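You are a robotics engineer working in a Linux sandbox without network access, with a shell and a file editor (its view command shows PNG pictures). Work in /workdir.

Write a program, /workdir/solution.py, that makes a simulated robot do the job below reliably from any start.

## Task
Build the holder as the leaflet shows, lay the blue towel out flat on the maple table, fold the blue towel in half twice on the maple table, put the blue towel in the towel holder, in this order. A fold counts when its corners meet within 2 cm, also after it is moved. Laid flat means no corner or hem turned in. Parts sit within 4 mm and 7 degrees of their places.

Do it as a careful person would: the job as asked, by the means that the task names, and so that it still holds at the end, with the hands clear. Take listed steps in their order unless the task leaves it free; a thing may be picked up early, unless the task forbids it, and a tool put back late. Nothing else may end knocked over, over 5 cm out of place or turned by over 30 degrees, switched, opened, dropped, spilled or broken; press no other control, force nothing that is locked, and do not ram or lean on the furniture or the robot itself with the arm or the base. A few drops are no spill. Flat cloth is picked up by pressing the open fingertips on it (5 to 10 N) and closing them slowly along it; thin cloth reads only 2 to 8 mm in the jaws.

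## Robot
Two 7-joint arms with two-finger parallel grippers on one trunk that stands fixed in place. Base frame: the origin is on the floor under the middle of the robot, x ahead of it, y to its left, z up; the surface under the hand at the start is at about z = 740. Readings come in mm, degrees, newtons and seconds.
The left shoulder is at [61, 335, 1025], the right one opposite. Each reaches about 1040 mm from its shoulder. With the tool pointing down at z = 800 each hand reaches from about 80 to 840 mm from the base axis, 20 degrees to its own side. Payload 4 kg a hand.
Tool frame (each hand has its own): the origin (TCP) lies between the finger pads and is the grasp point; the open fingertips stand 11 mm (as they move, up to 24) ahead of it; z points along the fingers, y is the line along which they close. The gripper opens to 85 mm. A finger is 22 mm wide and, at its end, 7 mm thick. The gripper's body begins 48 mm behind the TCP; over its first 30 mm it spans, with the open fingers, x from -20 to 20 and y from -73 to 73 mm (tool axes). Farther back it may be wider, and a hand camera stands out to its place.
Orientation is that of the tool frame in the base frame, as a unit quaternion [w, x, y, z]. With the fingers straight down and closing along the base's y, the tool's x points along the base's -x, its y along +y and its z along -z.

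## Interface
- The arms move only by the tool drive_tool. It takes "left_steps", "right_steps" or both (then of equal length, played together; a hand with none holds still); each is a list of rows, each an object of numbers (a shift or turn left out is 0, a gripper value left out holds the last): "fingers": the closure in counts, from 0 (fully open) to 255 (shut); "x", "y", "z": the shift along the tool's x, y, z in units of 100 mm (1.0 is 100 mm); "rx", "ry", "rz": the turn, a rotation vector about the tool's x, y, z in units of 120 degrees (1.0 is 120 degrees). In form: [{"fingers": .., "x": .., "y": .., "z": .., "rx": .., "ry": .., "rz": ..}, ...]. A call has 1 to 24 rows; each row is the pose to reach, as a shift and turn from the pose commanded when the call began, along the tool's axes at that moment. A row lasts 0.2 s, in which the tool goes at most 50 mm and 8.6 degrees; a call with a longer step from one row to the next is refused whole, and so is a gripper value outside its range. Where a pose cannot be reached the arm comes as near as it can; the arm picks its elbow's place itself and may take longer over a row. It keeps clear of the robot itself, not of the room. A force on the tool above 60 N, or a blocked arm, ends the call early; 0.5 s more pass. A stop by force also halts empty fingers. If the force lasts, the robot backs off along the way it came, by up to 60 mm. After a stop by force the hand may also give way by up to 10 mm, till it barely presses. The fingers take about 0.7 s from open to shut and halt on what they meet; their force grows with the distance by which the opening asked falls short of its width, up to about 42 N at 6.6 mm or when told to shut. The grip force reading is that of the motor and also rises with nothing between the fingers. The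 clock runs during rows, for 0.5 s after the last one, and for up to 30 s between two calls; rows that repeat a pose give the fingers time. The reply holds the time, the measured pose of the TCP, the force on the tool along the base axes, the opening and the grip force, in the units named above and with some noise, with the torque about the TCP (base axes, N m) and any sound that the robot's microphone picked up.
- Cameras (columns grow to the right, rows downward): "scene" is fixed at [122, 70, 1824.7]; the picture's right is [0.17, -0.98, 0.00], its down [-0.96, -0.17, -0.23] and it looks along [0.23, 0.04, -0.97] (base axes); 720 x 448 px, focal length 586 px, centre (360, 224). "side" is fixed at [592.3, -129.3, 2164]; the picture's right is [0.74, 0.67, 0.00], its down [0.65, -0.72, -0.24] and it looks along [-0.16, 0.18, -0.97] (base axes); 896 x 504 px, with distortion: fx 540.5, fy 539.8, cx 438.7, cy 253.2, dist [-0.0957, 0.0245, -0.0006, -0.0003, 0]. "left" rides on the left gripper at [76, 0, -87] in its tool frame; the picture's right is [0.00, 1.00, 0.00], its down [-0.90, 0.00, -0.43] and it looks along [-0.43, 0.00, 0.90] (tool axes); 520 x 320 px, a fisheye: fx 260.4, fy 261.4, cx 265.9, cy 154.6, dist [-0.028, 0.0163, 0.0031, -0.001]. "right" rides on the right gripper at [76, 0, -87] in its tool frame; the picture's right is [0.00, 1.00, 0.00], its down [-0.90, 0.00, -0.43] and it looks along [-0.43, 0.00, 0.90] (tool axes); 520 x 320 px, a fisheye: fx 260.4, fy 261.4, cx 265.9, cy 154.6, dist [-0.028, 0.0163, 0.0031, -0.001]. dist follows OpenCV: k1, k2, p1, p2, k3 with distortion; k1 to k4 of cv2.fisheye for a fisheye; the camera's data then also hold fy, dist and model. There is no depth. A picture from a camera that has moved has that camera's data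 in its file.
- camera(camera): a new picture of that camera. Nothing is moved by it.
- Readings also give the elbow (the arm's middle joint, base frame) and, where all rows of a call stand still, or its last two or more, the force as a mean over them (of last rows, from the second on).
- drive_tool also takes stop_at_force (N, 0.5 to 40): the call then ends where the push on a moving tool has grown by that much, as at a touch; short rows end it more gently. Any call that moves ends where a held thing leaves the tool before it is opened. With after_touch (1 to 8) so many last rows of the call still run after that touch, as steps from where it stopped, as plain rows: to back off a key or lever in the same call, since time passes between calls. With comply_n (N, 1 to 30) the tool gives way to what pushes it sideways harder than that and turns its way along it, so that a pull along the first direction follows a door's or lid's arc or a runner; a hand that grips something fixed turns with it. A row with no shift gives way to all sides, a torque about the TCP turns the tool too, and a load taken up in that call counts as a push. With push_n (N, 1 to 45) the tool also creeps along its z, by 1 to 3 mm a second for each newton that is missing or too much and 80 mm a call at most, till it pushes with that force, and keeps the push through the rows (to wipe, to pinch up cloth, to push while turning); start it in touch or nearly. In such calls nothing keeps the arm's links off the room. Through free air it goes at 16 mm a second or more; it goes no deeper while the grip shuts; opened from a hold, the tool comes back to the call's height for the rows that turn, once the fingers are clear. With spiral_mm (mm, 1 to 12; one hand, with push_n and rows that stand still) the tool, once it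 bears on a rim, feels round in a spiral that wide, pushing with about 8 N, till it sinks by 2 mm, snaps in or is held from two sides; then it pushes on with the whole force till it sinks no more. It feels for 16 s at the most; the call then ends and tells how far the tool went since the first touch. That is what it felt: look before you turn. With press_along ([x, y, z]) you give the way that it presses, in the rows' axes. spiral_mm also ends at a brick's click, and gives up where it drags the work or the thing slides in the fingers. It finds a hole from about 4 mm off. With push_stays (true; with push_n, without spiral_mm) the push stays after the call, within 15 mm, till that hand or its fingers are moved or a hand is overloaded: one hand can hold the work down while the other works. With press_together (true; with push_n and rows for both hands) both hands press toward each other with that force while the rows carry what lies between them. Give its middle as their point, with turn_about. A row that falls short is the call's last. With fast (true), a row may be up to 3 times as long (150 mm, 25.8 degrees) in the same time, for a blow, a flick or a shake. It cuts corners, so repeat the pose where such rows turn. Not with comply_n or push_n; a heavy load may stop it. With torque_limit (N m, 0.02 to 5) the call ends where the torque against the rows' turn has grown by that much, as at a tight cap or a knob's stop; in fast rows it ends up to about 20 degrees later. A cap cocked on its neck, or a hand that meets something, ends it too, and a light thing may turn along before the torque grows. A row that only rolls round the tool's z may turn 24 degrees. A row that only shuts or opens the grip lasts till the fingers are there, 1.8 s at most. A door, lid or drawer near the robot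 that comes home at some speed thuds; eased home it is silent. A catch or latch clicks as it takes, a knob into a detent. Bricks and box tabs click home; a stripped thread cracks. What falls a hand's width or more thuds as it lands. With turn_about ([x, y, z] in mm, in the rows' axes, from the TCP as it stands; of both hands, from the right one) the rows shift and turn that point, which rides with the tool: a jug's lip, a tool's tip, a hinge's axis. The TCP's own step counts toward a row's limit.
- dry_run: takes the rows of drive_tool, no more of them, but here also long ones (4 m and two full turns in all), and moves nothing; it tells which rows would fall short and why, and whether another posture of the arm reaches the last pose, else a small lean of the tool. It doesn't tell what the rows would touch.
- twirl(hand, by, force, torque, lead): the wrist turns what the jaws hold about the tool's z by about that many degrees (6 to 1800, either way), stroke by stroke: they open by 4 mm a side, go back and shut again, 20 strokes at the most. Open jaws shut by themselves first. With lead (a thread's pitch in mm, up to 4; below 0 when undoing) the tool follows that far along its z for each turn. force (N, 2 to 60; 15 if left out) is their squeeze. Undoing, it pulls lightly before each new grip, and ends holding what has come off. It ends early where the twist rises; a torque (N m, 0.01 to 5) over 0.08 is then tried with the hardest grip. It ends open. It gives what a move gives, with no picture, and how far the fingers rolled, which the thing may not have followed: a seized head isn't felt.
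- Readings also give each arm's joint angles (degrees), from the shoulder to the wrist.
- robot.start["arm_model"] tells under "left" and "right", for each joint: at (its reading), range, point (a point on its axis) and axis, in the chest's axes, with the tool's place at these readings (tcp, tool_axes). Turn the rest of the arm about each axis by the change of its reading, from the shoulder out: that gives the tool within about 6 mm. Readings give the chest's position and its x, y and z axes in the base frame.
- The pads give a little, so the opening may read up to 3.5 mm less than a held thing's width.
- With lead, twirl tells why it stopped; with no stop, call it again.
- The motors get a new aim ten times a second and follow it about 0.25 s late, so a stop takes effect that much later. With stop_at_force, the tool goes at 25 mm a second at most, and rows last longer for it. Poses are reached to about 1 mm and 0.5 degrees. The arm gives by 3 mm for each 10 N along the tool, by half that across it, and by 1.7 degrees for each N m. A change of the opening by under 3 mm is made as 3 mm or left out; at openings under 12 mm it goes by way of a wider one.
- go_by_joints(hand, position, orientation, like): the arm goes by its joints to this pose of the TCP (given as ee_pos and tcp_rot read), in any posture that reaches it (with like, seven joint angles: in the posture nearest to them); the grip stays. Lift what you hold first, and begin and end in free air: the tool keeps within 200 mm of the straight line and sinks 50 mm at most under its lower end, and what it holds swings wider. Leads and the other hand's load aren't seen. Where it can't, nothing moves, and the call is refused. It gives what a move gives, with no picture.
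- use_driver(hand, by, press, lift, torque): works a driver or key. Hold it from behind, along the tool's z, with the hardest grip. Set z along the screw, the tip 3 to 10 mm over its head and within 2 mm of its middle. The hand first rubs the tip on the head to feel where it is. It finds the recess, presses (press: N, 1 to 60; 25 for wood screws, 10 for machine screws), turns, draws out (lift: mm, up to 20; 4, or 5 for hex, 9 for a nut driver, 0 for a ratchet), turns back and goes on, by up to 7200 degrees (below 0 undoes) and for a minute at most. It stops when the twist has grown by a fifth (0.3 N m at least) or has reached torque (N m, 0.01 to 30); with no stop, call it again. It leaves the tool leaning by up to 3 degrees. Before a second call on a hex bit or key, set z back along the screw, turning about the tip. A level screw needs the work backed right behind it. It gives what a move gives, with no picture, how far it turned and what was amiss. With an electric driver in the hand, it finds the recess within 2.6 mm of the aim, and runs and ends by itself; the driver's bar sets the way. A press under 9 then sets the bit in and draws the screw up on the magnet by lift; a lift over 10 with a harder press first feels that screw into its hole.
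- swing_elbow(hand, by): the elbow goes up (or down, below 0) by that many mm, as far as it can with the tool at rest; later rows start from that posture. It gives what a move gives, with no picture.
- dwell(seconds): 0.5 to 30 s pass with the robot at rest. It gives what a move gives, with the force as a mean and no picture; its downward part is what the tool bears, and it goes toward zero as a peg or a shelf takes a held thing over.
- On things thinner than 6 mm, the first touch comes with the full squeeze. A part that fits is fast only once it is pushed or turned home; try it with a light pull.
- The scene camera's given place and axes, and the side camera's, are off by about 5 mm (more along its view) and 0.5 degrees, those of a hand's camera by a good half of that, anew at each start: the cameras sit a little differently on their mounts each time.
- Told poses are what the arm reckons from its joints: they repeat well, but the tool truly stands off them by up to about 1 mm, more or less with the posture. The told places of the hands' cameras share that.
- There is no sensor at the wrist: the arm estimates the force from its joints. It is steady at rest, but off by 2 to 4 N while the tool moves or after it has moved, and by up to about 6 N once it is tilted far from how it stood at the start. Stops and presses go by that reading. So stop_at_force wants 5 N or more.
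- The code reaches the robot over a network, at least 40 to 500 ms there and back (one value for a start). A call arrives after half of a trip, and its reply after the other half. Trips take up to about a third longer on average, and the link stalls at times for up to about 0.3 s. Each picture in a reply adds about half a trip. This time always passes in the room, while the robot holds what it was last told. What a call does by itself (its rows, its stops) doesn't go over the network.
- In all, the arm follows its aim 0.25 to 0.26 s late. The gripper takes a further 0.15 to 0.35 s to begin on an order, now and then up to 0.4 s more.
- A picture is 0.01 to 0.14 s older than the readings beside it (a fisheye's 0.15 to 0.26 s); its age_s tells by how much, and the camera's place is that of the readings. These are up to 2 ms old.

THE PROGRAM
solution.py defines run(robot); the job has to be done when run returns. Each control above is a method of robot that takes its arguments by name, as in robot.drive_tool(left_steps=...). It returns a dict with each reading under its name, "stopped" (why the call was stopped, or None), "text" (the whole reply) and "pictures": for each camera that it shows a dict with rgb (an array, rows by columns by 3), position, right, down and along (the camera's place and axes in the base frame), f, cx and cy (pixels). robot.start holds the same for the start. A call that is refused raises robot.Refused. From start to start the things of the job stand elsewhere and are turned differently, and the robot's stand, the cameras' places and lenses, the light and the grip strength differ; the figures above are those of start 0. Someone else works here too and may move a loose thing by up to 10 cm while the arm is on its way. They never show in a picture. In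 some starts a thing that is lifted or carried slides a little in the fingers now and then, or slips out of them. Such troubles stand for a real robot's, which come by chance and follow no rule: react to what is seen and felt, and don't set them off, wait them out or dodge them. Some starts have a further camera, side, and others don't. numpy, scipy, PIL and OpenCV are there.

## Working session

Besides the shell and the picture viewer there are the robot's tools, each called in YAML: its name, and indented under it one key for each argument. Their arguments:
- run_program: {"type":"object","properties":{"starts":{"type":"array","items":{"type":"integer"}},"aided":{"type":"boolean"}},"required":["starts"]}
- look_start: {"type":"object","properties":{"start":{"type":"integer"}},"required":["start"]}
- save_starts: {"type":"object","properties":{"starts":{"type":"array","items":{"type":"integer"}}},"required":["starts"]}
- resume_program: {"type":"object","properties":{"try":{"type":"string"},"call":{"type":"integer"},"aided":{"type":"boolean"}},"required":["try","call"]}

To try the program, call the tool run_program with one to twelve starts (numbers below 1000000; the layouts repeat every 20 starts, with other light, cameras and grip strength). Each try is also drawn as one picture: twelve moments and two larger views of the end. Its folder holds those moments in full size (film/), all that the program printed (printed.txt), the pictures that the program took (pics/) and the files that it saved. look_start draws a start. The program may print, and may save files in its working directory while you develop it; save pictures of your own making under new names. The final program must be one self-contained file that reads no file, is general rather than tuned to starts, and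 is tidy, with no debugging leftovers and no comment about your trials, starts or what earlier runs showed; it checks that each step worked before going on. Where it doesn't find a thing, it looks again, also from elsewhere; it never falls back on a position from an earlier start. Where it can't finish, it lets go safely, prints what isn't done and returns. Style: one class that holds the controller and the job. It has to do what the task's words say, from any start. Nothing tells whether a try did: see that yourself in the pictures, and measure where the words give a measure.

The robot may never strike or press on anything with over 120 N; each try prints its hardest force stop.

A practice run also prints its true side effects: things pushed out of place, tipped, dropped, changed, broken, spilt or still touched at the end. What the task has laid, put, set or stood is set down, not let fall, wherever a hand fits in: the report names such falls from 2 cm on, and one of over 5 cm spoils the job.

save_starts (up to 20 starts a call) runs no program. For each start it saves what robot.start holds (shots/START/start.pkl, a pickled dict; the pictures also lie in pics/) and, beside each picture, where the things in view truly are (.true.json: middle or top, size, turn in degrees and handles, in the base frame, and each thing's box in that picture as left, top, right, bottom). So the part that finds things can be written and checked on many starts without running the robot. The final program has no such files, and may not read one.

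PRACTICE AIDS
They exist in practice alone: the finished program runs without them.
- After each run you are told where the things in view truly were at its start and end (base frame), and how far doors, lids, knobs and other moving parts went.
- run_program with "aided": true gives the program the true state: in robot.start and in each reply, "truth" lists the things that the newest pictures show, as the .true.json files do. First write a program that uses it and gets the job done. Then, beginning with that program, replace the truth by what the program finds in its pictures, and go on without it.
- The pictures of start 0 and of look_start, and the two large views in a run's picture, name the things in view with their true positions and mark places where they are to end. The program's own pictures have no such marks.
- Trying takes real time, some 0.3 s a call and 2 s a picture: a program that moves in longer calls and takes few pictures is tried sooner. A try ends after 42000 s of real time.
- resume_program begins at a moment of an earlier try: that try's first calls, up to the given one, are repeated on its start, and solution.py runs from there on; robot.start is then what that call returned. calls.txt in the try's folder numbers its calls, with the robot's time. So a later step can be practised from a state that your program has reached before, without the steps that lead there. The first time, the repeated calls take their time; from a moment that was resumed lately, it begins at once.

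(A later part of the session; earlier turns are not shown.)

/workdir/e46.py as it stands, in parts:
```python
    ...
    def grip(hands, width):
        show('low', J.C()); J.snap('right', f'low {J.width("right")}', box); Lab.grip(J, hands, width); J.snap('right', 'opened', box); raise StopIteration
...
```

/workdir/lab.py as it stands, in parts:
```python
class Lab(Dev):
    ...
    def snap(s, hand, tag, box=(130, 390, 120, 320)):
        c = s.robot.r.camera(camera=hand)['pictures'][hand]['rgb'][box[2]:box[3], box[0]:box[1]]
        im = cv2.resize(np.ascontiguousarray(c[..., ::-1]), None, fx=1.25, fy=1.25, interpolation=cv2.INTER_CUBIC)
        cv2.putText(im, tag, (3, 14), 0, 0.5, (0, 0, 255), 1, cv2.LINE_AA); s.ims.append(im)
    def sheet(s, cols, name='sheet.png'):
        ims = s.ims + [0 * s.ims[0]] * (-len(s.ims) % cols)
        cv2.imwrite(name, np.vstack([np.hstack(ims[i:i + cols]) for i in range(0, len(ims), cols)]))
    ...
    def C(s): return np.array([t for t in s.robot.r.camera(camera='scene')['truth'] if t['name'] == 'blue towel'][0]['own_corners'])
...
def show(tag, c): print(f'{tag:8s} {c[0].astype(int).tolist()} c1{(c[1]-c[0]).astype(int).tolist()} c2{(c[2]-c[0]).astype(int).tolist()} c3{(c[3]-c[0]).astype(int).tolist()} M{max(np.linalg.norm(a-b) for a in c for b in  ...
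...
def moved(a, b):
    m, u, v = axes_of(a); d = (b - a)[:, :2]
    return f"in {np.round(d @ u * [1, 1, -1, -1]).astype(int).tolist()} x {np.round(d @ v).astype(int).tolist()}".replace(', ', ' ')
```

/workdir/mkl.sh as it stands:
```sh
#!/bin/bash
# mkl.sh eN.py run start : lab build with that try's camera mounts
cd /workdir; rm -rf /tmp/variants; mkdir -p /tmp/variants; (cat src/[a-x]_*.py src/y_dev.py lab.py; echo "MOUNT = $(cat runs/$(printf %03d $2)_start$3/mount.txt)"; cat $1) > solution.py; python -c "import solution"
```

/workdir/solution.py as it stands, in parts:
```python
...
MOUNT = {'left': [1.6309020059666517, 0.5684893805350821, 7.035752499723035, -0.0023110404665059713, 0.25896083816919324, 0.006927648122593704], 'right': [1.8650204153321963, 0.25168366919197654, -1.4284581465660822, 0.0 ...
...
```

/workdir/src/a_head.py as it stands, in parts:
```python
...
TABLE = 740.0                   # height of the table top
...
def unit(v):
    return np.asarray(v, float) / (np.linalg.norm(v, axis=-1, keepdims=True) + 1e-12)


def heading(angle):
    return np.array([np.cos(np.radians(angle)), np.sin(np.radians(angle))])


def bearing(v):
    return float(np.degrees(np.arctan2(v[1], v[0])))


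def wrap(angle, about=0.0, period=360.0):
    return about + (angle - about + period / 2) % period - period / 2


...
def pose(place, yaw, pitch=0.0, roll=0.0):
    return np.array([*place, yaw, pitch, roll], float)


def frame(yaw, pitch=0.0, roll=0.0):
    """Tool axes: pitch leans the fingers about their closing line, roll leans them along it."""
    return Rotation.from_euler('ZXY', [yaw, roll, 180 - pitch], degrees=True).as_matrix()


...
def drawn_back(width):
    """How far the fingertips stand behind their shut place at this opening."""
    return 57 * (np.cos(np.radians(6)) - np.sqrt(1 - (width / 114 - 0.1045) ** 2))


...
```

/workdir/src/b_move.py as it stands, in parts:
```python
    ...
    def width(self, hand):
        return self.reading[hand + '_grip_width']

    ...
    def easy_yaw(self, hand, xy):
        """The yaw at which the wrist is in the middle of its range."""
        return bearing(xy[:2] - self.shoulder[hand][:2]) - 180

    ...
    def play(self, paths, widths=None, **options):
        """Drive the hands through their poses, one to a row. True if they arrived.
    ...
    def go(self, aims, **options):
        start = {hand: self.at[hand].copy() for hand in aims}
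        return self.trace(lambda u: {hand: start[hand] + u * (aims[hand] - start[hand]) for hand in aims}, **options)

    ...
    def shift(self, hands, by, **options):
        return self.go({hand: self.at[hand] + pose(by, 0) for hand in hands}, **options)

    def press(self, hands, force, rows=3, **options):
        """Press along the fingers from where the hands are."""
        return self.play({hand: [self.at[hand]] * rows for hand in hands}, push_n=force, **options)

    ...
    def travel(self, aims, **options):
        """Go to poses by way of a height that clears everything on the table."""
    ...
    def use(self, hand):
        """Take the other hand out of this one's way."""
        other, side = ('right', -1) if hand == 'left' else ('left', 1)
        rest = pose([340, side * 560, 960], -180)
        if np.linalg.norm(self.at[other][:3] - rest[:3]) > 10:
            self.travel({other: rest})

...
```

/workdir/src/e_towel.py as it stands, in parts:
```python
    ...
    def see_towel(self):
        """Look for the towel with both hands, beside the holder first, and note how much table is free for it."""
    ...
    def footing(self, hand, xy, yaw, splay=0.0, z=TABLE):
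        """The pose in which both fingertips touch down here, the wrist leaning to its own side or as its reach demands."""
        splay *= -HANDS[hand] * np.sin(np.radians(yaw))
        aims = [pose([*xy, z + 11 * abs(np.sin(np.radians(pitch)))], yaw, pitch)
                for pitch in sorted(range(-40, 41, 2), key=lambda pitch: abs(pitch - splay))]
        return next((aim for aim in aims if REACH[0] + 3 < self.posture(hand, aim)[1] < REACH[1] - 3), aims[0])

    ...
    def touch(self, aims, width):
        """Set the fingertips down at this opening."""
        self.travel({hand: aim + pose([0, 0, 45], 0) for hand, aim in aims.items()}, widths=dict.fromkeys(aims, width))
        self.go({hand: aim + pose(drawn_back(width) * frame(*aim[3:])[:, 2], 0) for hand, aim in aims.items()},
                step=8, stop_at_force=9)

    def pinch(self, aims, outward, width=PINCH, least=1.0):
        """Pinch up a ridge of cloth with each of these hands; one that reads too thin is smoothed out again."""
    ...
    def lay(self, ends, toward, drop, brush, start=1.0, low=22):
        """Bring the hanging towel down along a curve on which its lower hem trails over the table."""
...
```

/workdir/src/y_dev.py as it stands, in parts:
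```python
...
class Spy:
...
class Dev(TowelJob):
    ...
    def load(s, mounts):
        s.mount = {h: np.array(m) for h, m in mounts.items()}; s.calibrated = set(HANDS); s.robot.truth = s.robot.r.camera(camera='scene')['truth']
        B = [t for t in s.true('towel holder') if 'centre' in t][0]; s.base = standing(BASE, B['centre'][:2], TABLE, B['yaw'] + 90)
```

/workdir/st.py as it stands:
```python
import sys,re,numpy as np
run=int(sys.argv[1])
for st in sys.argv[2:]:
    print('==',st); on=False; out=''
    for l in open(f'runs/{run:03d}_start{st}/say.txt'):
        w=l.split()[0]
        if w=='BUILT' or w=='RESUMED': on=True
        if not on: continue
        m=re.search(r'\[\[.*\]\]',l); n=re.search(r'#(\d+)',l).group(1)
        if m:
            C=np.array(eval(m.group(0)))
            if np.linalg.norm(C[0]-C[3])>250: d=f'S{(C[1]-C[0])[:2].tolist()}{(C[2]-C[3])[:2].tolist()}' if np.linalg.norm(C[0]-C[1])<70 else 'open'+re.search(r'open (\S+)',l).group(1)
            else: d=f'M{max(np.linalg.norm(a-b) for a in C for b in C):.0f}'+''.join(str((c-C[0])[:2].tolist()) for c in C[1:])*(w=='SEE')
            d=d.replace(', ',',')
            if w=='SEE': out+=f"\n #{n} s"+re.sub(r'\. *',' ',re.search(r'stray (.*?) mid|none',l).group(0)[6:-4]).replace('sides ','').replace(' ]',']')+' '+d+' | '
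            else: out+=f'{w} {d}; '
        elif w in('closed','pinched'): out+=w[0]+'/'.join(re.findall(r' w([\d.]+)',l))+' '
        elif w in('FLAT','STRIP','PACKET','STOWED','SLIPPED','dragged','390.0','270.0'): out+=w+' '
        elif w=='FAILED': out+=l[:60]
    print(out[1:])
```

View /workdir/runs/063_start153/sheet.png

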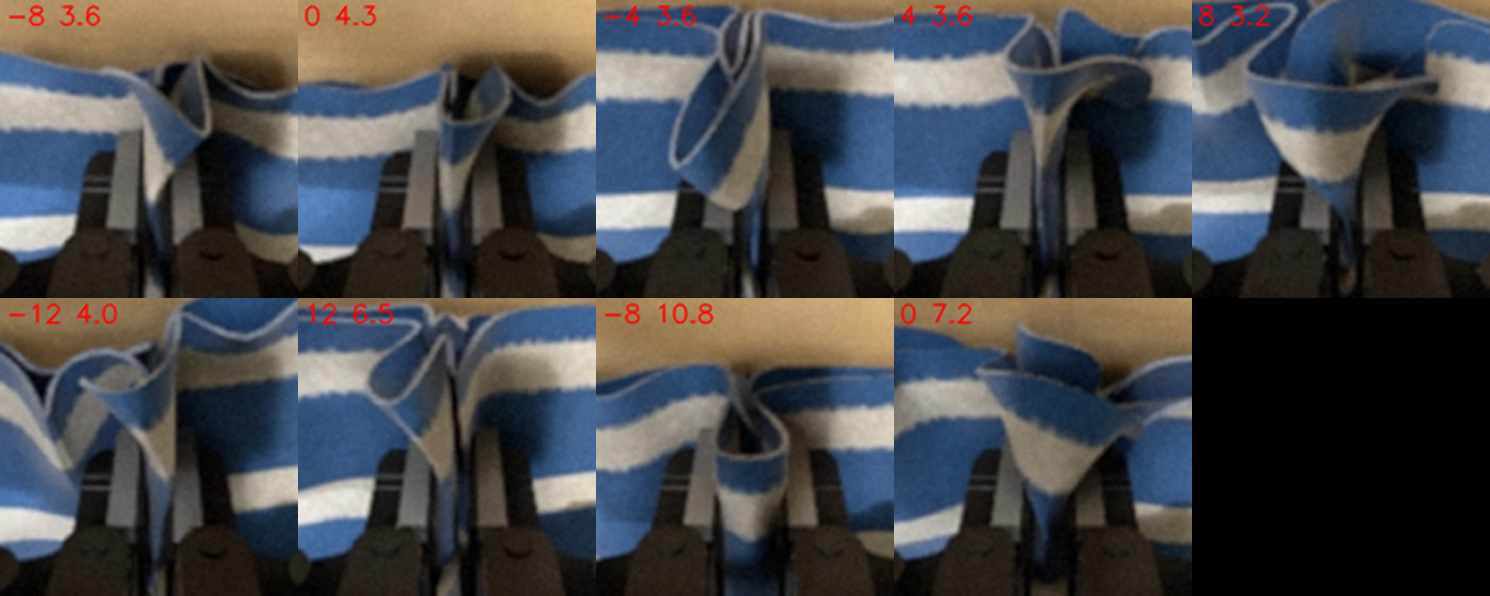

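```bash
cd /workdir; for f in e34 e35 e36 e37 e38; do echo "--- $f"; cat $f.py | cut -c1-230; done; for r in 049 050 051; do echo "--- $r"; cut -c1-170 runs/${r}_start128/printed.txt | head -14; done; grep -n "^def run" -A14 runs/052_start140/solution.py | cut -c1-220; python st.py 52 140 143 148 2>/dev/null | head
```

```text
--- e34
def run(robot):
    J = Dev(Spy(robot)); k = J.layout(); J.say(f'layout {k}', []); J.moves = 6
    try:
        J.calibrate('right'); J.calibrate('left'); open('mount.txt', 'w').write(repr({h: m.tolist() for h, m in J.mount.items()}))
        t = J.flatten(); J.say('FLAT', [])
        J.fold(t, np.array([1., 0]), np.array([465, t.middle[1]]), {'left': 13.5, 'right': 13.5}, 1.0); t = J.see_towel()
        spots = {'right': 68} if k % 2 else {'left': 13, 'right': 28}
        if k % 2: J.use('right')
        J.say(f'VARIANT {spots}', [])
        J.fold(t, np.array([0, 1.]), np.array([t.middle[0], np.mean(J.lane) + 95]), spots, 1.0); t = J.see_towel()
        J.say('FOLDED', [])
        V = [(True, 48, 14, 0), (False, 32, 10, 0), (True, 32, 14, 0), (False, 48, 18, 1)]
        for i in range(3):
            v = V[(k // 2 + i) % 4]; J.say(f'VARIANT {v}', [])
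            try: J.relay(t, np.array([0, 1.]), *v)
            except InterruptedError: J.say('SLIPPED'); J.set_down()
            t = J.see_towel()
    except (RuntimeError, InterruptedError) as e: J.say(f'FAILED {e!r}'); print('FAILED', e)
--- e35
def run(robot):
    J = Lab(Spy(robot)); J.load(MOUNT); C = J.cn('start'); hand = 'left'; out = np.array([-1., 0])
    J.use(hand); hem = min(C[:, 0])
    for y, gap, width, moving, force, roll in ((260, -30, 48, 0, 20, 0), (170, 6, 48, 1, 7, 0), (80, 6, 48, 1, 15, 3), (-10, 6, 60, 0, 15, 0)):
        aim = J.aimj(hand, np.array([hem, y]), out, gap, width, roll); tag = f'g{gap} w{width} m{moving} f{force} r{roll}'
        J.touch({hand: aim}, width); J.press([hand], force); J.snap(hand, tag); J.say(tag, [hand])
        J.stroke({hand: out * moving}, width, width / 2, force); J.snap(hand, 'half'); J.say('half', [hand])
        J.stroke({hand: out * moving}, width / 2, 0, force); J.snap(hand, f'shut {J.width(hand)}'); J.say('shut', [hand])
        J.shift([hand], [0, 0, 50], step=10); J.snap(hand, f'up {J.width(hand)}'); J.say('up', [hand]); J.cn()
        J.shift([hand], [0, 0, -48], step=10); J.stroke({hand: out * moving}, 0, width, 4); J.shift([hand], [0, 0, 50], step=20); J.snap(hand, 'after'); J.cn()
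        J.sheet(5)
--- e36
def run(robot):
    J = Lab(Spy(robot)); J.load(MOUNT); t = J.see_towel(); toward = np.array([0, 1.])
    aims, ends, L = J.geom(t, toward, np.array([t.middle[0], np.mean(J.lane) + 95]), {'left': 19, 'right': 20}, 16)
    J.travel({h: a + pose([0, 0, 45], 0) for h, a in aims.items()}, widths={'left': 48, 'right': 60}); J.snap('right', 'hover')
    J.go({'left': aims['left'] + pose(drawn_back(48) * frame(*aims['left'][3:])[:, 2], 0)}, step=8, stop_at_force=9)
    J.stroke({'left': (0, 0)}, 48, 0, 7); J.snap('right', f'shut {J.width("left")}'); J.snap('left', 'left'); J.cn('shut')
    for i in range(3):
        J.shift(['left'], [0, 0, 15], step=10); J.snap('right', f'up {J.width("left")}'); J.cn('up')
    J.shift(['left'], [0, 0, -30], step=10); J.snap('right', f'down {J.width("left")}'); J.cn('down')
    J.go({'right': aims['right'] + pose(drawn_back(60) * frame(*aims['right'][3:])[:, 2], 0)}, step=8, stop_at_force=9); J.snap('right', 'touch')
    J.stroke({'right': (0, 0)}, 60, 30, 5); J.snap('right', 'half')
    J.stroke({'right': (0, 0)}, 30, 0, 5); J.snap('right', f'shut {J.width("right")}'); J.say('shut')
    J.go({h: a + pose([0, 0, 45], 0) for h, a in aims.items()}, step=10); J.snap('right', f'up {J.width("right")}'); J.say('up')
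    drop = (L - 48) / 2
    J.shift(aims, [0, 0, drop - 20], step=20); J.cn('hung'); J.snap('right', 'hung'); J.snap('left', 'hung')
    J.lay(ends, toward, drop, 70, low=8); J.say('low'); J.cn('low'); J.snap('right', 'low')
    J.grip(aims, 30); J.shift(aims, [0, 0, 70], step=20); J.cn('end'); J.snap('right', 'end'); J.sheet(5)
    print(re.sub(r' F\[.*?\]| t\d+\(\d+\)', '', open('say.txt').read()))
import re
--- e37
def run(robot):
    J = Lab(Spy(robot)); J.load(MOUNT); t = J.see_towel(); toward = np.array([0, 1.]); box = (110, 410, 60, 320)
    aims, ends, L = J.geom(t, toward, np.array([t.middle[0], np.mean(J.lane) + 95]), {'left': 20}, 6)
    J.travel({'left': aims['left'] + pose([0, 0, 45], 0), 'right': pose([270, t.middle[1], 860], 0, 30)}, widths={'left': 56, 'right': OPEN})
    J.go({'left': aims['left'] + pose(drawn_back(56) * frame(*aims['left'][3:])[:, 2], 0)}, step=8, stop_at_force=9)
    J.stroke({'left': (0, 0)}, 56, 0, 7); J.snap('right', f'shut {J.width("left")}', box); J.cn('shut')
    for i in range(4):
        J.shift(['left'], [0, 0, 50], step=15); J.snap('right', f'up {J.width("left")}', box); J.cn('up')
    drop = (L - 56) / 2; J.use('left')
    J.lay(ends, toward, drop, 70, low=8); J.say('low'); J.cn('low'); J.snap('left', 'low', box)
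    J.grip(aims, 30); J.shift(aims, [0, 0, 70], step=20); J.cn('end'); J.snap('left', 'end', box); J.sheet(4)
    print(re.sub(r' F\[.*?\]| t\d+\(\d+\)', '', open('say.txt').read()))
import re
--- e38
def run(robot):
    J = Lab(Spy(robot)); k = J.layout(); J.say(f'layout {k}', []); J.moves = 8
    try:
        J.calibrate('right'); J.calibrate('left'); open('mount.txt', 'w').write(repr({h: m.tolist() for h, m in J.mount.items()}))
        for cycle in range(2):
            t = J.flatten(); J.say('FLAT', [])
            J.fold(t, np.array([-1., 0]), np.array([330, t.middle[1]]), 6, 10, {'left': 3, 'right': 3}, 1.0); t = J.see_towel()
            splay = (16, 24)[(k + cycle) % 2]; J.say(f'VARIANT {splay}', []); J.shots = HANDS
            try:
                J.fold(t, np.array([0, 1.]), np.array([t.middle[0], np.mean(J.lane) + 95]), splay, 3, {'left': 2, 'right': 5}, 1.0); t = J.see_towel()
                J.say('FOLDED', []); J.shots = ['right']
                for v in [(34, 5), (44, 5)][::(-1) ** (k // 2)]:
                    C = np.array(J.true('blue towel')[0]['own_corners'])
                    if np.linalg.norm(C[:, None] - C, axis=2).max() > 32: break
                    J.say(f'VARIANT {v}', []); J.relay(t, np.array([0, 1.]), *v); t = J.see_towel()
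            except InterruptedError: J.say('SLIPPED'); J.set_down()
            J.shots = False; J.sheet(6, f'sheet{cycle}.png'); J.ims.clear()
    except (RuntimeError, InterruptedError) as e: J.say(f'FAILED {e!r}'); print('FAILED', e)
--- 049
--- 050
SEE p2 stray 9 sides [133. 398. 136. 398.] mid [409. 123.] | open 0.51 top 759 L 398 389 S 11 8 D 396 391 [[355,-78,1],[347,-71,1],[346,318,5],[353,320,1]] #5 
shut open 0.47 top 766 L 382 372 S 11 8 D 380 374 [[371,-71,1],[363,-63,1],[365,309,6],[371,311,1]] #10 
up open 0.48 top 775 L 382 372 S 11 7 D 380 374 [[371,-71,1],[363,-63,1],[365,309,5],[371,311,1]] #11 
up open 0.47 top 793 L 372 363 S 10 7 D 370 365 [[372,-65,1],[365,-58,1],[365,305,5],[371,307,1]] #12 
up open 0.45 top 808 L 359 349 S 11 7 D 357 351 [[374,-59,1],[366,-51,1],[366,298,5],[372,300,1]] #13 
down open 0.46 top 778 L 362 352 S 11 8 D 360 354 [[374,-60,1],[367,-52,1],[366,300,5],[373,302,1]] #14 
shut #19  l: [454.7 122.  758.2] w6.4 r: [361.8 121.6 743.9] w3.9
up #20  l: [456.7 123.3 788.4] w6.4 r: [361.3 121.  786.9] w3.7
hung open 0.08 top 971 L 27 17 S 33 34 D 42 35 [[371,116,17],[354,127,43],[347,142,40],[375,143,20]] #21 
low #24  l: [456.4 211.1 751.7] w6.0 r: [364.1 210.4 752.5] w3.7
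low open 0.26 top 781 L 25 10 S 35 40 D 36 45 [[353,39,1],[331,66,1],[339,72,1],[374,52,1]] #24 
end open 0.28 top 771 L 26 10 S 34 41 D 35 46 [[349,40,1],[329,67,1],[337,73,1],[372,52,1]] #26 

--- 051
SEE p2 stray 10 sides [132. 398. 136. 398.] mid [409. 123.] | open 0.51 top 759 L 398 389 S 11 8 D 396 391 [[355,-78,1],[347,-71,1],[346,318,5],[353,320,1]] #5 
shut open 0.48 top 763 L 386 377 S 10 6 D 385 378 [[375,-69,1],[369,-61,1],[381,316,5],[385,317,1]] #10 
up open 0.45 top 805 L 369 359 S 10 5 D 367 361 [[378,-61,1],[372,-53,1],[382,306,5],[385,308,1]] #11 
up open 0.35 top 856 L 293 279 S 13 6 D 290 282 [[386,-29,1],[380,-18,2],[379,261,5],[382,264,1]] #12 
up open 0.21 top 907 L 171 156 S 12 7 D 168 160 [[396,24,1],[391,35,2],[381,191,5],[385,195,1]] #13 
up open 0.12 top 956 L 71 44 S 38 45 D 42 87 [[434,80,1],[397,80,9],[417,118,2],[448,150,1]] #14 
low #19  l: [456.1 210.2 749.4] w2.1 r: [ 338.3 -559.1  959.6] w85.1
low open 0.27 top 795 L 32 35 S 75 67 D 61 86 [[452,60,28],[384,45,1],[399,77,2],[466,71,1]] #19 
end open 0.29 top 794 L 34 38 S 74 68 D 62 90 [[450,51,25],[381,38,1],[397,72,1],[465,69,1]] #21 

1271:def run(robot):
1272-    J = Lab(Spy(robot)); k = J.layout(); J.say(f'layout {k}', []); J.moves = 8
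1273-    try:
1274-        J.calibrate('right'); J.calibrate('left'); open('mount.txt', 'w').write(repr({h: m.tolist() for h, m in J.mount.items()}))
1275-        for cycle in range(2):
1276-            t = J.flatten(); J.say('FLAT', [])
1277-            J.fold(t, np.array([-1., 0]), np.array([330, t.middle[1]]), 6, 10, {'left': 3, 'right': 3}, 1.0); t = J.see_towel()
1278-            splay = (16, 24)[(k + cycle) % 2]; J.say(f'VARIANT {splay}', []); J.shots = HANDS
1279-            try:
1280-                J.fold(t, np.array([0, 1.]), np.array([t.middle[0], np.mean(J.lane) + 95]), splay, 3, {'left': 2, 'right': 5}, 1.0); t = J.see_towel()
1281-                J.say('FOLDED', []); J.shots = ['right']
1282-                for v in [(34, 5), (44, 5)][::(-1) ** (k // 2)]:
1283-                    C = np.array(J.true('blue towel')[0]['own_corners'])
1284-                    if np.linalg.norm(C[:, None] - C, axis=2).max() > 32: break
1285-                    J.say(f'VARIANT {v}', []); J.relay(t, np.array([0, 1.]), *v); t = J.see_towel()
== 140

== 143

== 148
```

```bash
cd /workdir; cat >> lab.py <<'EOF'
def onefold(J, t, inset=64, shift=3, width=82, hand='left', brush=70):
    toward = np.array([0, 1.])
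    corners = np.roll(t.corners, int(abs(unit(t.corners[1] - t.corners[0]) @ toward) < 0.7), 0)
    length = (corners[1] - corners[0] + corners[2] - corners[3]) / 2; u = unit(length) * np.sign(length[1]); v = np.array([u[1], -u[0]])
    xy = corners.mean(0) - shift * u + (inset - 67) * v
    aim = pose([*xy, TABLE], wrap(bearing(v), J.easy_yaw(hand, xy), 180)); end = pose([xy[0], np.mean(J.lane) + 45, TABLE], 180 * round(aim[3] / 180))
    drop = (390 - width) / 2; J.use(hand); a = J.C()
    J.pinch({hand: aim}, {hand: (0, 0)}, width); print('pinched', J.width(hand), moved(a, J.C())); J.snap(hand, 'pinched', BOX)
    J.shift([hand], [0, 0, drop - 15], step=20); show('hung', J.C())
    J.lay({hand: end}, toward, drop, brush, low=14); show('low', J.C()); J.snap(hand, 'low', BOX)
    J.grip([hand], 30); J.shift([hand], [0, 0, 10], step=10); J.shift([hand], [*(45 * toward), 10], step=10); J.shift([hand], [0, 0, 70], step=20); show('folded', J.C())
def scoop_pose(xy, u, yaw, roll, width, z=TABLE):
    """lower fingertip's inner edge at xy"""
    axes = frame(yaw, 0, roll * np.sign(-heading(yaw + 90) @ u)); n = axes[:, 1] * -np.sign(axes[2, 1])
    return pose(np.array([*xy, z - 7 * n[2]]) - n * width / 2 + drawn_back(width) * axes[:, 2], yaw, 0, roll * np.sign(-heading(yaw + 90) @ u)), n
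BOX = (110, 410, 60, 290)
EOF
cat > e48.py <<'EOF'
def run(robot):
    J = Lab(Spy(robot)); J.load(MOUNT); t = J.see_towel(); show('start', J.C())
    onefold(J, t); t = J.see_towel(); print('calls', J.robot.calls, t.stray, t.sides)
    crease = max((t.corners + np.roll(t.corners, -1, 0)) / 2, key=lambda m: m[1]); u = unit(crease - t.middle); yaw = bearing(u) - 270; W = 50
    a, n = scoop_pose(crease + 12 * u, u, yaw, 48, W)
    J.travel({'left': a + pose([0, 0, 30], 0)}, widths={'left': W}); J.go({'left': a - pose([0, 0, 4], 0)}, step=5, stop_at_force=6); J.shift(['left'], [0, 0, 1.5]); print('down', J.at['left'] - a); J.snap('left', 'down', BOX)
    pin = J.footing('right', crease - 100 * u, bearing(u), 0); pin[4] = 15
    J.touch({'right': pin}, 0); J.press(['right'], 5, push_stays=True); show('pinned', J.C())
    for i in range(3):
        J.shift(['left'], [*(-12 * u), 0], step=4); J.snap('left', f'in {12 * i}', BOX)
    J.play({'left': [J.at['left'] + pose(n * (W - w) / 2 * 0.8, 0) for w in (40, 30, 20, 10, 0, 0, 0)]}, {'left': [40, 30, 20, 10, 0, 0, 0]}); J.snap('left', f'shut {J.width("left")}', BOX); show('shut', J.C())
    J.shift(['right'], [0, 0, 60]); J.use('left')
    up = J.at['left'] + pose([0, -40, 200], 0); up[5] = 0
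    J.go({'left': up}, step=15); J.snap('left', f'hung {J.width("left")}', BOX); show('hung', J.C())
    end = pose([470, 250, TABLE], -270); J.lay({'left': end}, np.array([1., 0]), 175, 25, low=8); show('low', J.C()); J.snap('left', 'low', BOX)
    J.grip(['left'], 30); J.shift(['left'], [0, 0, 10], step=10); J.shift(['left'], [30, 0, 10], step=10); J.shift(['left'], [0, 0, 70], step=20); show('end', J.C()); J.snap('left', 'end', BOX)
    J.sheet(4)
EOF
./mkl.sh e48.py 58 153
```

```text
(no output)
```

resume_program:
  try: "058_start153"
  call: 195
  aided: true

```text
start 153: the program crashed; ended at 480 s after 46 calls; force stops 0; side effects: none; picture: runs/064_start153/film.png
truly, at the start (base frame, mm): towel holder middle [407.0, -124.0, 749.0], turned -103.0 degrees; side slat middle [367.0, 609.0, 782.0], turned -94.0 degrees; side slat middle [364.0, 569.0, 782.0], turned -94.0 degrees; cross slat middle [361.0, 529.0, 786.0], turned -94.0 degrees; blue towel middle [382.0, 236.0, 761.0], its own corners [[458.0, 146.0, 741.0], [402.0, 233.0, 741.0], [352.0, 397.0, 741.0], [470.0, 241.0, 741.0]], 27% lying open; maple table top [585.0, 220.0, 740.0], turned -90.0 degrees; towel holder top [389.0, -120.0, 759.0], turned -103.0 degrees; slat board middle [364.0, 569.0, 754.0], turned -94.0 degrees; towel holder leaflet middle [692.0, 206.0, 873.0], turned -90.0 degrees
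truly, at the end (base frame, mm): towel holder middle [407.0, -124.0, 749.0], turned -103.0 degrees; side slat middle [385.0, -220.0, 777.0], turned -103.0 degrees; side slat middle [429.0, -29.0, 777.0], turned -103.0 degrees; cross slat middle [515.0, -149.0, 793.0], turned -13.0 degrees; blue towel middle [412.0, 253.0, 745.0], its own corners [[363.0, 148.0, 741.0], [363.0, 153.0, 746.0], [338.0, 169.0, 741.0], [346.0, 166.0, 743.0]], 27% lying open; maple table top [585.0, 220.0, 740.0], turned -90.0 degrees; towel holder top [390.0, -120.0, 759.0], turned -103.0 degrees; slat board middle [364.0, 570.0, 754.0], turned -94.0 degrees; towel holder leaflet middle [692.0, 206.0, 873.0], turned -90.0 degrees
start    [348,64,741] c1[-3,6,1] c2[-1,399,7] c3[5,397,0] M399
pinched 3.2 in [48 55 50 49] x [0 2 -6 -5]
hung     [366,260,747] c1[2,-24,13] c2[-20,24,7] c3[-16,14,8] M53
low      [363,148,741] c1[0,6,6] c2[-25,21,0] c3[-17,18,2] M33
folded   [363,148,741] c1[0,5,5] c2[-25,21,0] c3[-17,18,2] M33
calls 28 16.398162841796875 [198.  155.5 192.1 133.9]
down [ 0.3 -0.1  0.8 -0.2 -0.4  0.2]
Traceback (most recent call last):
  File "solution.py", line 1384, in run
    J.touch({'right': pin}, 0); J.press(['right'], 5, push_stays=True); show('pinned', J.C())
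    ~~~~~~~^^^^^^^^^^^^^^^^^^^
  File "solution.py", line 1031, in touch
    self.travel({hand: aim + pose([0, 0, 45], 0) for hand, aim in aims.items()}, widths=dict.fromkeys(aims, width))
    ~~~~~~~~~~~^^^^^^^^^^^^^^^^^^^^^^^^^^^^^^^^^^^^^^^^^^^^^^^^^^^^^^^^^^^^^^^^^^^^^^^^^^^^^^^^^^^^^^^^^^^^^^^^^^^^
  File "solution.py", line 527, in travel
    raise RuntimeError('a hand could not get to its place')
RuntimeError: a hand could not get to its place
```

View /workdir/runs/064_start153/sheet.png

```text
The path /workdir/runs/064_start153/sheet.png does not exist. Please provide a valid path.
```

```bash
cd /workdir; ls; wc -l src/*; cat mk.sh mkl.sh; cat src/a_head.py
```

```text
base.py
c1.py
cloth0.py
cloth1.py
e1.py
e10.py
e11.py
e12.py
e13.py
e14.py
e15.py
e16.py
e17.py
e18.py
e19.py
e2.py
e20.py
e21.py
e22.py
e23.py
e24.py
e25.py
e26.py
e27.py
e28.py
e29.py
e3.py
e30.py
e31.py
e32.py
e33.py
e34.py
e35.py
e36.py
e37.py
e38.py
e39.py
e4.py
e40.py
e41.py
e42.py
e43.py
e44.py
e45.py
e46.py
e47.py
e48.py
e5.py
e6.py
e7.py
e8.py
e9.py
f2.py
jl.py
lab.py
lg.py
lib0.py
m1.py
m2.py
mk.sh
mkl.sh
mock.py
mont.py
motion.py
old
pics
runs
shots
solution.py
src
st.py
start0
sv.sh
t1.py
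t10.py
t11.py
t12.py
t13.py
t14.py
t15.py
t16.py
t17.py
t18.py
t19.py
t2.py
t20.py
t21.py
t22.py
t3.py
t4.py
t5.py
t6.py
t7.py
t8.py
t9.py
tc.py
tk.py
ts.sh
tv.py
tw.py
tz.py
v
vt.py
  326 src/a_head.py
  220 src/b_move.py
  146 src/c_see.py
  293 src/d_build.py
  248 src/e_towel.py
   56 src/y_dev.py
 1289 total
#!/bin/bash
cd /workdir; cat src/[a-x]_*.py src/y_dev.py $1 > solution.py; python -c "import solution"
#!/bin/bash
# mkl.sh eN.py run start : lab build with that try's camera mounts
cd /workdir; rm -rf /tmp/variants; mkdir -p /tmp/variants; (cat src/[a-x]_*.py src/y_dev.py lab.py; echo "MOUNT = $(cat runs/$(printf %03d $2)_start$3/mount.txt)"; cat $1) > solution.py; python -c "import solution"
"""Build the towel holder, lay the towel flat, fold it twice and put it in the holder.

Lengths are in mm, angles in degrees and forces in N, in the robot's base frame. A hand's pose is
(x, y, z, yaw, pitch, roll), where x, y, z is the place of its shut fingertips. Everything is found
with the two hand cameras, which are first calibrated on the holder's base.
"""
from contextlib import suppress
from itertools import chain, combinations, permutations, product
from types import SimpleNamespace

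import cv2
import numpy as np
from scipy.optimize import differential_evolution
from scipy.spatial.transform import Rotation

HANDS = {'left': 1, 'right': -1}                 # each with the sign of y on its side
TABLE = 740.0                   # height of the table top
EDGE = 195.0                    # x of its near edge
TIP = 24.0                      # shut fingertips ahead of the TCP
WRIST = 309.0                   # wrist behind the TCP
UPPER_ARM, FOREARM = 421.0, 314.0
REACH = (268.0, 705.0)          # wrist distances from the shoulder that the arms manage
OPEN = 85.0                     # the jaws' widest opening
CLEAR = 900.0                   # fingertip height for going from place to place
CARRY = 843.0                   # height of a carried slat's lower edge

BASE = (284.0, 224.0, 19.0)     # parts as length, width, height
SIDE = (260.0, 10.0, 60.0)
CROSS = (236.0, 10.0, 68.0)
GROOVE = (261.8, 11.8, 12.0)
GROOVE_OFFSET = 98.0            # grooves from the base's middle line
NOTCH_OFFSET = 110.0            # a side slat's notch from its middle
BITE = 36.0                     # how far the fingertips reach down a slat
SEARCH = (0, 1.3, -1.3, 2.6, -2.6, 3.9, -3.9, 5.2, -5.2)    # offsets at which a seat is felt for

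TOWEL = (390.0, 270.0)
STRIPES = 38.6                  # the pitch of its white stripes, which run lengthwise
MARGINS = (23.5, 13.5)          # the first stripe's middle from either long hem
STRIP, PACKET = (390.0, 135.0), (195.0, 135.0)      # the towel folded once and twice
PINCH, WIDE = 48.0, 82.0        # the openings from which one layer, or all layers, are pinched up
INSET = 12.0                    # how far inside a hem the middle of a fingertip goes

CELL = 2.0                      # the top view's grid covers the table within reach
GRID = np.stack(np.meshgrid(np.arange(150, 720, CELL), np.arange(-560, 800, CELL), indexing='ij'), -1)


def unit(v):
    return np.asarray(v, float) / (np.linalg.norm(v, axis=-1, keepdims=True) + 1e-12)


def heading(angle):
    return np.array([np.cos(np.radians(angle)), np.sin(np.radians(angle))])


def bearing(v):
    return float(np.degrees(np.arctan2(v[1], v[0])))


def wrap(angle, about=0.0, period=360.0):
    return about + (angle - about + period / 2) % period - period / 2


def angle_between(axes, others):
    return np.degrees(Rotation.from_matrix(axes.T @ others).magnitude())


def pose(place, yaw, pitch=0.0, roll=0.0):
    return np.array([*place, yaw, pitch, roll], float)


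def frame(yaw, pitch=0.0, roll=0.0):
    """Tool axes: pitch leans the fingers about their closing line, roll leans them along it."""
    return Rotation.from_euler('ZXY', [yaw, roll, 180 - pitch], degrees=True).as_matrix()


def one_row(origin, start, place, axes):
    """The place and axes, or as much of the way to them as one row may go."""
    shift, turn = place - origin, Rotation.from_matrix(start.T @ axes).as_rotvec(degrees=True)
    share = 1 / max(1, np.linalg.norm(shift) / 49.5, np.linalg.norm(turn) / 8.5)
    return origin + share * shift, start @ Rotation.from_rotvec(share * turn, degrees=True).as_matrix()


def drawn_back(width):
    """How far the fingertips stand behind their shut place at this opening."""
    return 57 * (np.cos(np.radians(6)) - np.sqrt(1 - (width / 114 - 0.1045) ** 2))


def part(size, middle, axes):
    """A box whose axes run along its length, width and height."""
    return SimpleNamespace(size=size, middle=np.array(middle, float), axes=axes, yaw=bearing(axes[:, 0]))


def standing(size, xy, bottom, yaw, tilt=0.0, lean=0.0):
    """A part with its lowest corner at the height bottom; tilt dips its front end, lean turns it about its length."""
    axes = Rotation.from_euler('ZYX', [yaw, tilt, lean], degrees=True).as_matrix()
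    return part(size, [*xy, bottom + abs(axes[2]) @ size / 2], axes)


def foot(thing):
    return thing.middle[2] - abs(thing.axes[2]) @ thing.size / 2


def local(thing, along, across=0.0):
    """The xy of a point given in a part's own axes."""
    return thing.middle[:2] + along * heading(thing.yaw) + across * heading(thing.yaw + 90)


def sample(view, image, points):
    """The image's values where these points show in the view; 0 outside the picture."""
    x, y, z = np.moveaxis((points - view.place) @ view.axes, -1, 0)
    radius = np.hypot(x, y) + 1e-9
    angle = np.arctan2(radius, z)
    scale = angle * np.polyval([*view.dist[::-1], 1], np.minimum(angle, 1.4) ** 2) / radius
    column, row = x * scale * view.focal[0] + view.centre[0], y * scale * view.focal[1] + view.centre[1]
    return cv2.remap(image, np.atleast_2d(column).astype(np.float32), np.atleast_2d(row).astype(np.float32),
                     cv2.INTER_LINEAR).reshape(x.shape + image.shape[2:])


def overhead(view, image, z):
    """The image as a top view of the plane at height z."""
    return sample(view, image, np.dstack([GRID, np.full(GRID.shape[:2], z)]))


def hits(thing, eye, points):
    """Which sight lines from the eye through the points meet the part."""
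    axes, half = thing.axes, np.array(thing.size) / 2
    origin, rays = (eye - thing.middle) @ axes, (points - eye) @ axes + 1e-9
    a, b = (-half - origin) / rays, (half - origin) / rays
    return np.minimum(a, b).max(-1) < np.maximum(a, b).min(-1)


def outline(thing, eye):
    """Points on the part's outline as seen from the eye, and unit normals toward the brighter side."""
    axes, half = thing.axes, np.array(thing.size) / 2
    near = (eye - thing.middle) @ axes
    edges = []
    for (i, j), a, b in product(combinations(range(3), 2), (-1, 1), (-1, 1)):
        if (a * near[i] > half[i]) != (b * near[j] > half[j]):
            out = a * np.eye(3)[i] + b * np.eye(3)[j]
            edges.append((out * half, 3 - i - j, half[3 - i - j], np.zeros(3)))
    if thing.size == BASE:
        for side, (i, j), a in product((-1, 1), ((0, 1), (1, 0)), (-1, 1)):
            middle = np.array([0, side * GROOVE_OFFSET, half[2]])
            edges.append((middle + a * GROOVE[i] / 2 * np.eye(3)[i], j, GROOVE[j] / 2, middle))
    points, normals = [], []
    for middle, k, length, inside in edges:
        steps = np.linspace(3 - length, length - 3, max(2, int(length / 3)))
        normal = unit(np.cross(middle - near, np.eye(3)[k]))
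        points.append(middle + steps[:, None] * np.eye(3)[k])
        normals.append(np.tile(normal * np.sign(normal @ (middle - inside)), (len(steps), 1)))
    return np.vstack(points) @ axes.T + thing.middle, np.vstack(normals) @ axes.T


def inside(thing, xy, margin=0.0):
    """Which of the points lie within the part's footprint, grown by the margin."""
    offset = xy - thing.middle[:2]
    return ((abs(offset @ heading(thing.yaw)) < thing.size[0] / 2 + margin)
            & (abs(offset @ heading(thing.yaw + 90)) < thing.size[1] / 2 + margin))


def oblongs(evidence, size, rim, least, step=3):
    """The xy and yaw of oblongs, best first, in a top view that is 1 on them and -1 around them."""
    reach = int((np.hypot(*size[:2]) / 2 + rim) / CELL) + 1
    offsets = np.moveaxis(np.mgrid[-reach:reach + 1, -reach:reach + 1], 0, -1) * CELL
    yaws, scores = np.arange(-90, 90, step), []
    for yaw in yaws:
        shape = standing(size, (0, 0), 0, yaw)
        inner = inside(shape, offsets)
        outer = inside(shape, offsets, rim) & ~inner
        kernel = (inner / inner.sum() - outer / outer.sum()).astype(np.float32) / 2
        scores.append(cv2.filter2D(evidence, -1, kernel, borderType=cv2.BORDER_CONSTANT))
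    score, yaw = np.max(scores, 0), yaws[np.argmax(scores, 0)]
    while score.max() > least:
        at = np.unravel_index(score.argmax(), score.shape)
        yield GRID[at], float(yaw[at])
        score[inside(standing(size, GRID[at], 0, yaw[at]), GRID, rim)] = 0


def likeness(states, size, views):
    """How well slats match the unexplained walnut and edges in the views; a state holds standing's numbers."""
    half, unit_axes = np.array(size) / 2, np.eye(3)
    edges = [(a * unit_axes[i], b * unit_axes[j], step * unit_axes[3 - i - j], weight)
             for (i, j), steps, weight in (((1, 2), np.linspace(-0.75, 0.75, 8), 1), ((0, 2), [0], 3),
                                           ((0, 1), [-0.35, 0.35], 2))
             for a, b, step in product((-1, 1), (-1, 1), steps)]
    first, second, steps, weights = map(np.array, zip(*edges))
    rim, out = (first + second + steps) * half, 2.5 * (first + second)
    rounded = (second[:, 2] > 0) & ((first[:, 0] < 0) | (first[:, 0] > 0) & (size == CROSS))
    rim[rounded] -= 1.1 * out[rounded]
    core = np.array(list(product(np.linspace(-0.9, 0.9, 6), [0], (-0.7, 0, 0.7)))) * half
    axes = Rotation.from_euler('ZYX', states[:, 3:], degrees=True).as_matrix()
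    middles = states[:, :3] + np.outer(abs(axes[:, 2]) @ half, [0, 0, 1])
    points = middles[:, None] + np.vstack([rim, rim - out, rim + out, core]) @ axes.transpose(0, 2, 1)
    score = 0
    for view in views:
        eye = np.einsum('nij,ni->nj', axes, view.place - middles)
        a, b = (eye @ normals.T > abs(normals) @ half for normals in (first, second))
        on, within, beyond, body = np.split(sample(view, view.unexplained, points), len(rim) * np.arange(1, 4), 1)
        score += (np.average(on[..., 1], 1, (a | b) * weights) + 0.4 * body[..., 0].mean(1)
                  + 0.3 * np.average((within - beyond)[..., 0], 1, (a ^ b) * weights))
    return score / len(views)


def evolve(seeds, size, views):
    """The score and the slat that evolve from these states."""
    seeds = seeds + np.random.default_rng(0).normal(0, 1.2, (50, 6))
    low, high = seeds.min(0) - [25, 25, 25, 10, 15, 25], seeds.max(0) + [25, 25, 25, 10, 15, 25]
    low[2] = TABLE
    result = differential_evolution(
        lambda states: -likeness(states.T, size, views), list(zip(low, high)), strategy='randtobest1bin', maxiter=200,
        tol=0.002, init=seeds, mutation=(0.4, 0.9), recombination=0.9, polish=False, vectorized=True,
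        updating='deferred', seed=0)
    return -result.fun, standing(size, result.x[:2], *result.x[2:])


def best_slat(sizes, views):
    """The score and the slat that match the views best."""
    rng, count, found = np.random.default_rng(0), 4000, []
    walnut = np.mean([overhead(view, view.unexplained[..., 0], TABLE + 35) for view in views], 0)
    cells = GRID[(walnut > 0.25) & (GRID[..., 0] > 220) & (GRID[..., 0] < 560)]
    if len(cells) < 50:
        return 0.0, None
    for leans in (np.zeros(count), np.where(rng.random(count) < 0.5, 90, rng.uniform(20, 160, count))):
        yaws = np.where(rng.random(count) < 0.5, rng.normal(0, 12, count), rng.uniform(-90, 90, count))
        seeds = np.column_stack([rng.choice(cells, count), TABLE + rng.choice([0, 12, 19, 28, 67], count),
                                 yaws, np.zeros(count), leans])
        seeds = seeds[np.argsort(-likeness(seeds, sizes[0], views))[:50]]
        found += [evolve(seeds, size, views) for size in set(sizes)]
    slat = notched(max(found, key=lambda pair: pair[0])[1], views)
    angles = Rotation.from_matrix(slat.axes).as_euler('ZYX', degrees=True)
    return evolve(np.array([*slat.middle[:2], foot(slat), *angles]), slat.size, views)


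def notched(slat, views):
    """The slat with its axes turned so that its notches are where the views show them."""
    places, edge = ([NOTCH_OFFSET], 1) if slat.size == SIDE else ([-GROOVE_OFFSET, GROOVE_OFFSET], -1)
    spots = [((0, 0, edge), (0, 0, edge * slat.size[2] / 2))]
    spots += [((0, side, 0), (0, 5 * side, edge * (slat.size[2] / 2 - depth))) for side in (-1, 1) for depth in (6, 16)]
    scores = {}
    for flip in ((1, 1, 1), (-1, -1, 1), (1, -1, -1), (-1, 1, -1)):
        axes, scores[flip] = slat.axes * flip, 0.0
        for view, along, (normal, spot) in product(views, places, spots):
            lines = np.add.outer([along, 0.7 * along], np.arange(-8, 9, 1.0))[..., None] * [1, 0, 0] + spot
            points = slat.middle + lines @ axes.T
            notch, plain = sample(view, view.ridge, points).mean(1)
            facing = unit(view.place - points[0, 8]) @ axes @ normal
            scores[flip] += max(facing, 0) ** 2 * (notch - plain - 0.06) * sample(view, view.free, points).min()
    return part(slat.size, slat.middle, slat.axes * max(scores, key=scores.get))


def disc(cells):
    return cv2.getStructuringElement(cv2.MORPH_ELLIPSE, (cells, cells))


def read(image, xy):
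    """A top view's values at these places."""
    cells = np.clip(np.rint((xy - GRID[0, 0]) / CELL).astype(int), 0, np.array(image.shape) - 1)
    return image[cells[..., 0], cells[..., 1]]


def own_corners(towel):
    """The places on the towel's outline that look most like its own corners, with the ways of the long and short hem."""
    patch = np.array(list(product((5, 13, 21, 29), np.arange(3, 40, 3.0))))
    rim = np.array([(-6, b) for b in range(-6, 37, 6)] + [(a, -6) for a in range(0, 25, 6)], float)
    found = []
    for yaw, turn in product(range(0, 360, 6), (90, -90)):
        ways = np.array([heading(yaw), heading(yaw + turn)])
        places = towel.outline[:, None] + patch @ ways
        blue, white = read(towel.blue, places), read(towel.white, places)
        bare = 1 - read(towel.cloth, towel.outline[:, None] + rim @ ways).mean(1)
        for margin in MARGINS:
            off = abs(wrap(patch[:, 1] - margin, 0, STRIPES))
            scores = blue[:, (off > 10) & (patch[:, 1] > 4)].mean(1) * white[:, off < 5].mean(1) * bare ** 2
            found += [(scores[i], i, ways) for i in np.argsort(-scores)[:40]]
    corners = []
    for score, i, ways in sorted(found, key=lambda entry: -entry[0]):
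        if len(corners) < 6 and all(np.linalg.norm(towel.outline[i] - corner.xy) > 30 for corner in corners):
            corners.append(SimpleNamespace(xy=towel.outline[i], hems=ways, score=score))
    return corners


def hems(towel):
    """For each hem that starts at a likely corner: its length, how far it shows, and its two ends.

    An end has its xy, its score, and the ways along the hem and into the cloth.
    """
    corners = own_corners(towel)
    for length, order in zip(TOWEL, (1, -1)):
        ends = [SimpleNamespace(xy=corner.xy, score=corner.score, along=corner.hems[::order][0], into=corner.hems[::order][1])
                for corner in corners]
        for end in ends:
            runs = (towel.outline - end.xy) @ end.along - 0.6 * abs((towel.outline - end.xy) @ end.into)
            xy = towel.outline[runs.argmax()]
            back = unit(end.xy - xy)
            tip = SimpleNamespace(xy=xy, score=0.4, along=back, into=heading(wrap(bearing(back) + 90, bearing(end.into), 180)))
            yield length, runs.max(), end, next(
                (other for other in ends if other.score > 0.6 and np.linalg.norm(other.xy - xy) < 25
                 and other.along @ tip.along > 0.8 and other.into @ tip.into > 0.7), tip)


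def four_sides(points):
    """The corners, in turn, of the four straight sides along an outline, and how far it strays from them."""
    corners = cv2.boxPoints(cv2.minAreaRect(points.astype(np.float32))).astype(float)
    for _ in range(2):
        lines = []
        for a, b in zip(corners, np.roll(corners, -1, 0)):
            across = unit([a[1] - b[1], b[0] - a[0]])
            along, off = (points - a) @ (b - a) / np.sum((b - a) ** 2), (points - a) @ across
            side = (abs(along - 0.5) < 0.44) & (abs(off) < 25)
            slope, start = np.polyfit(along[side], off[side], 1) if side.sum() > 10 else (0, 0)
            lines.append(np.cross([*(a + start * across), 1], [*(b + (start + slope) * across), 1]))
        meetings = np.cross(np.roll(lines, 1, 0), lines)
        corners = meetings[:, :2] / meetings[:, 2:]
    strays = [abs(cv2.pointPolygonTest(shape.astype(np.float32), tuple(map(float, point)), True))
              for shape, others in ((corners, points), (points, corners)) for point in others]
    return corners, max(strays)


def measures(towel, size, stray):
    """Whether the towel lies as an oblong of this size, from which its outline strays by no more than this."""
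    sides = np.roll(towel.sides, -int(towel.sides[1] > towel.sides[0]))
    return towel.stray < stray and np.all(abs(sides - [*size, *size]) < stray + 3)


class TowelJob:
    """The controller and the job."""
```

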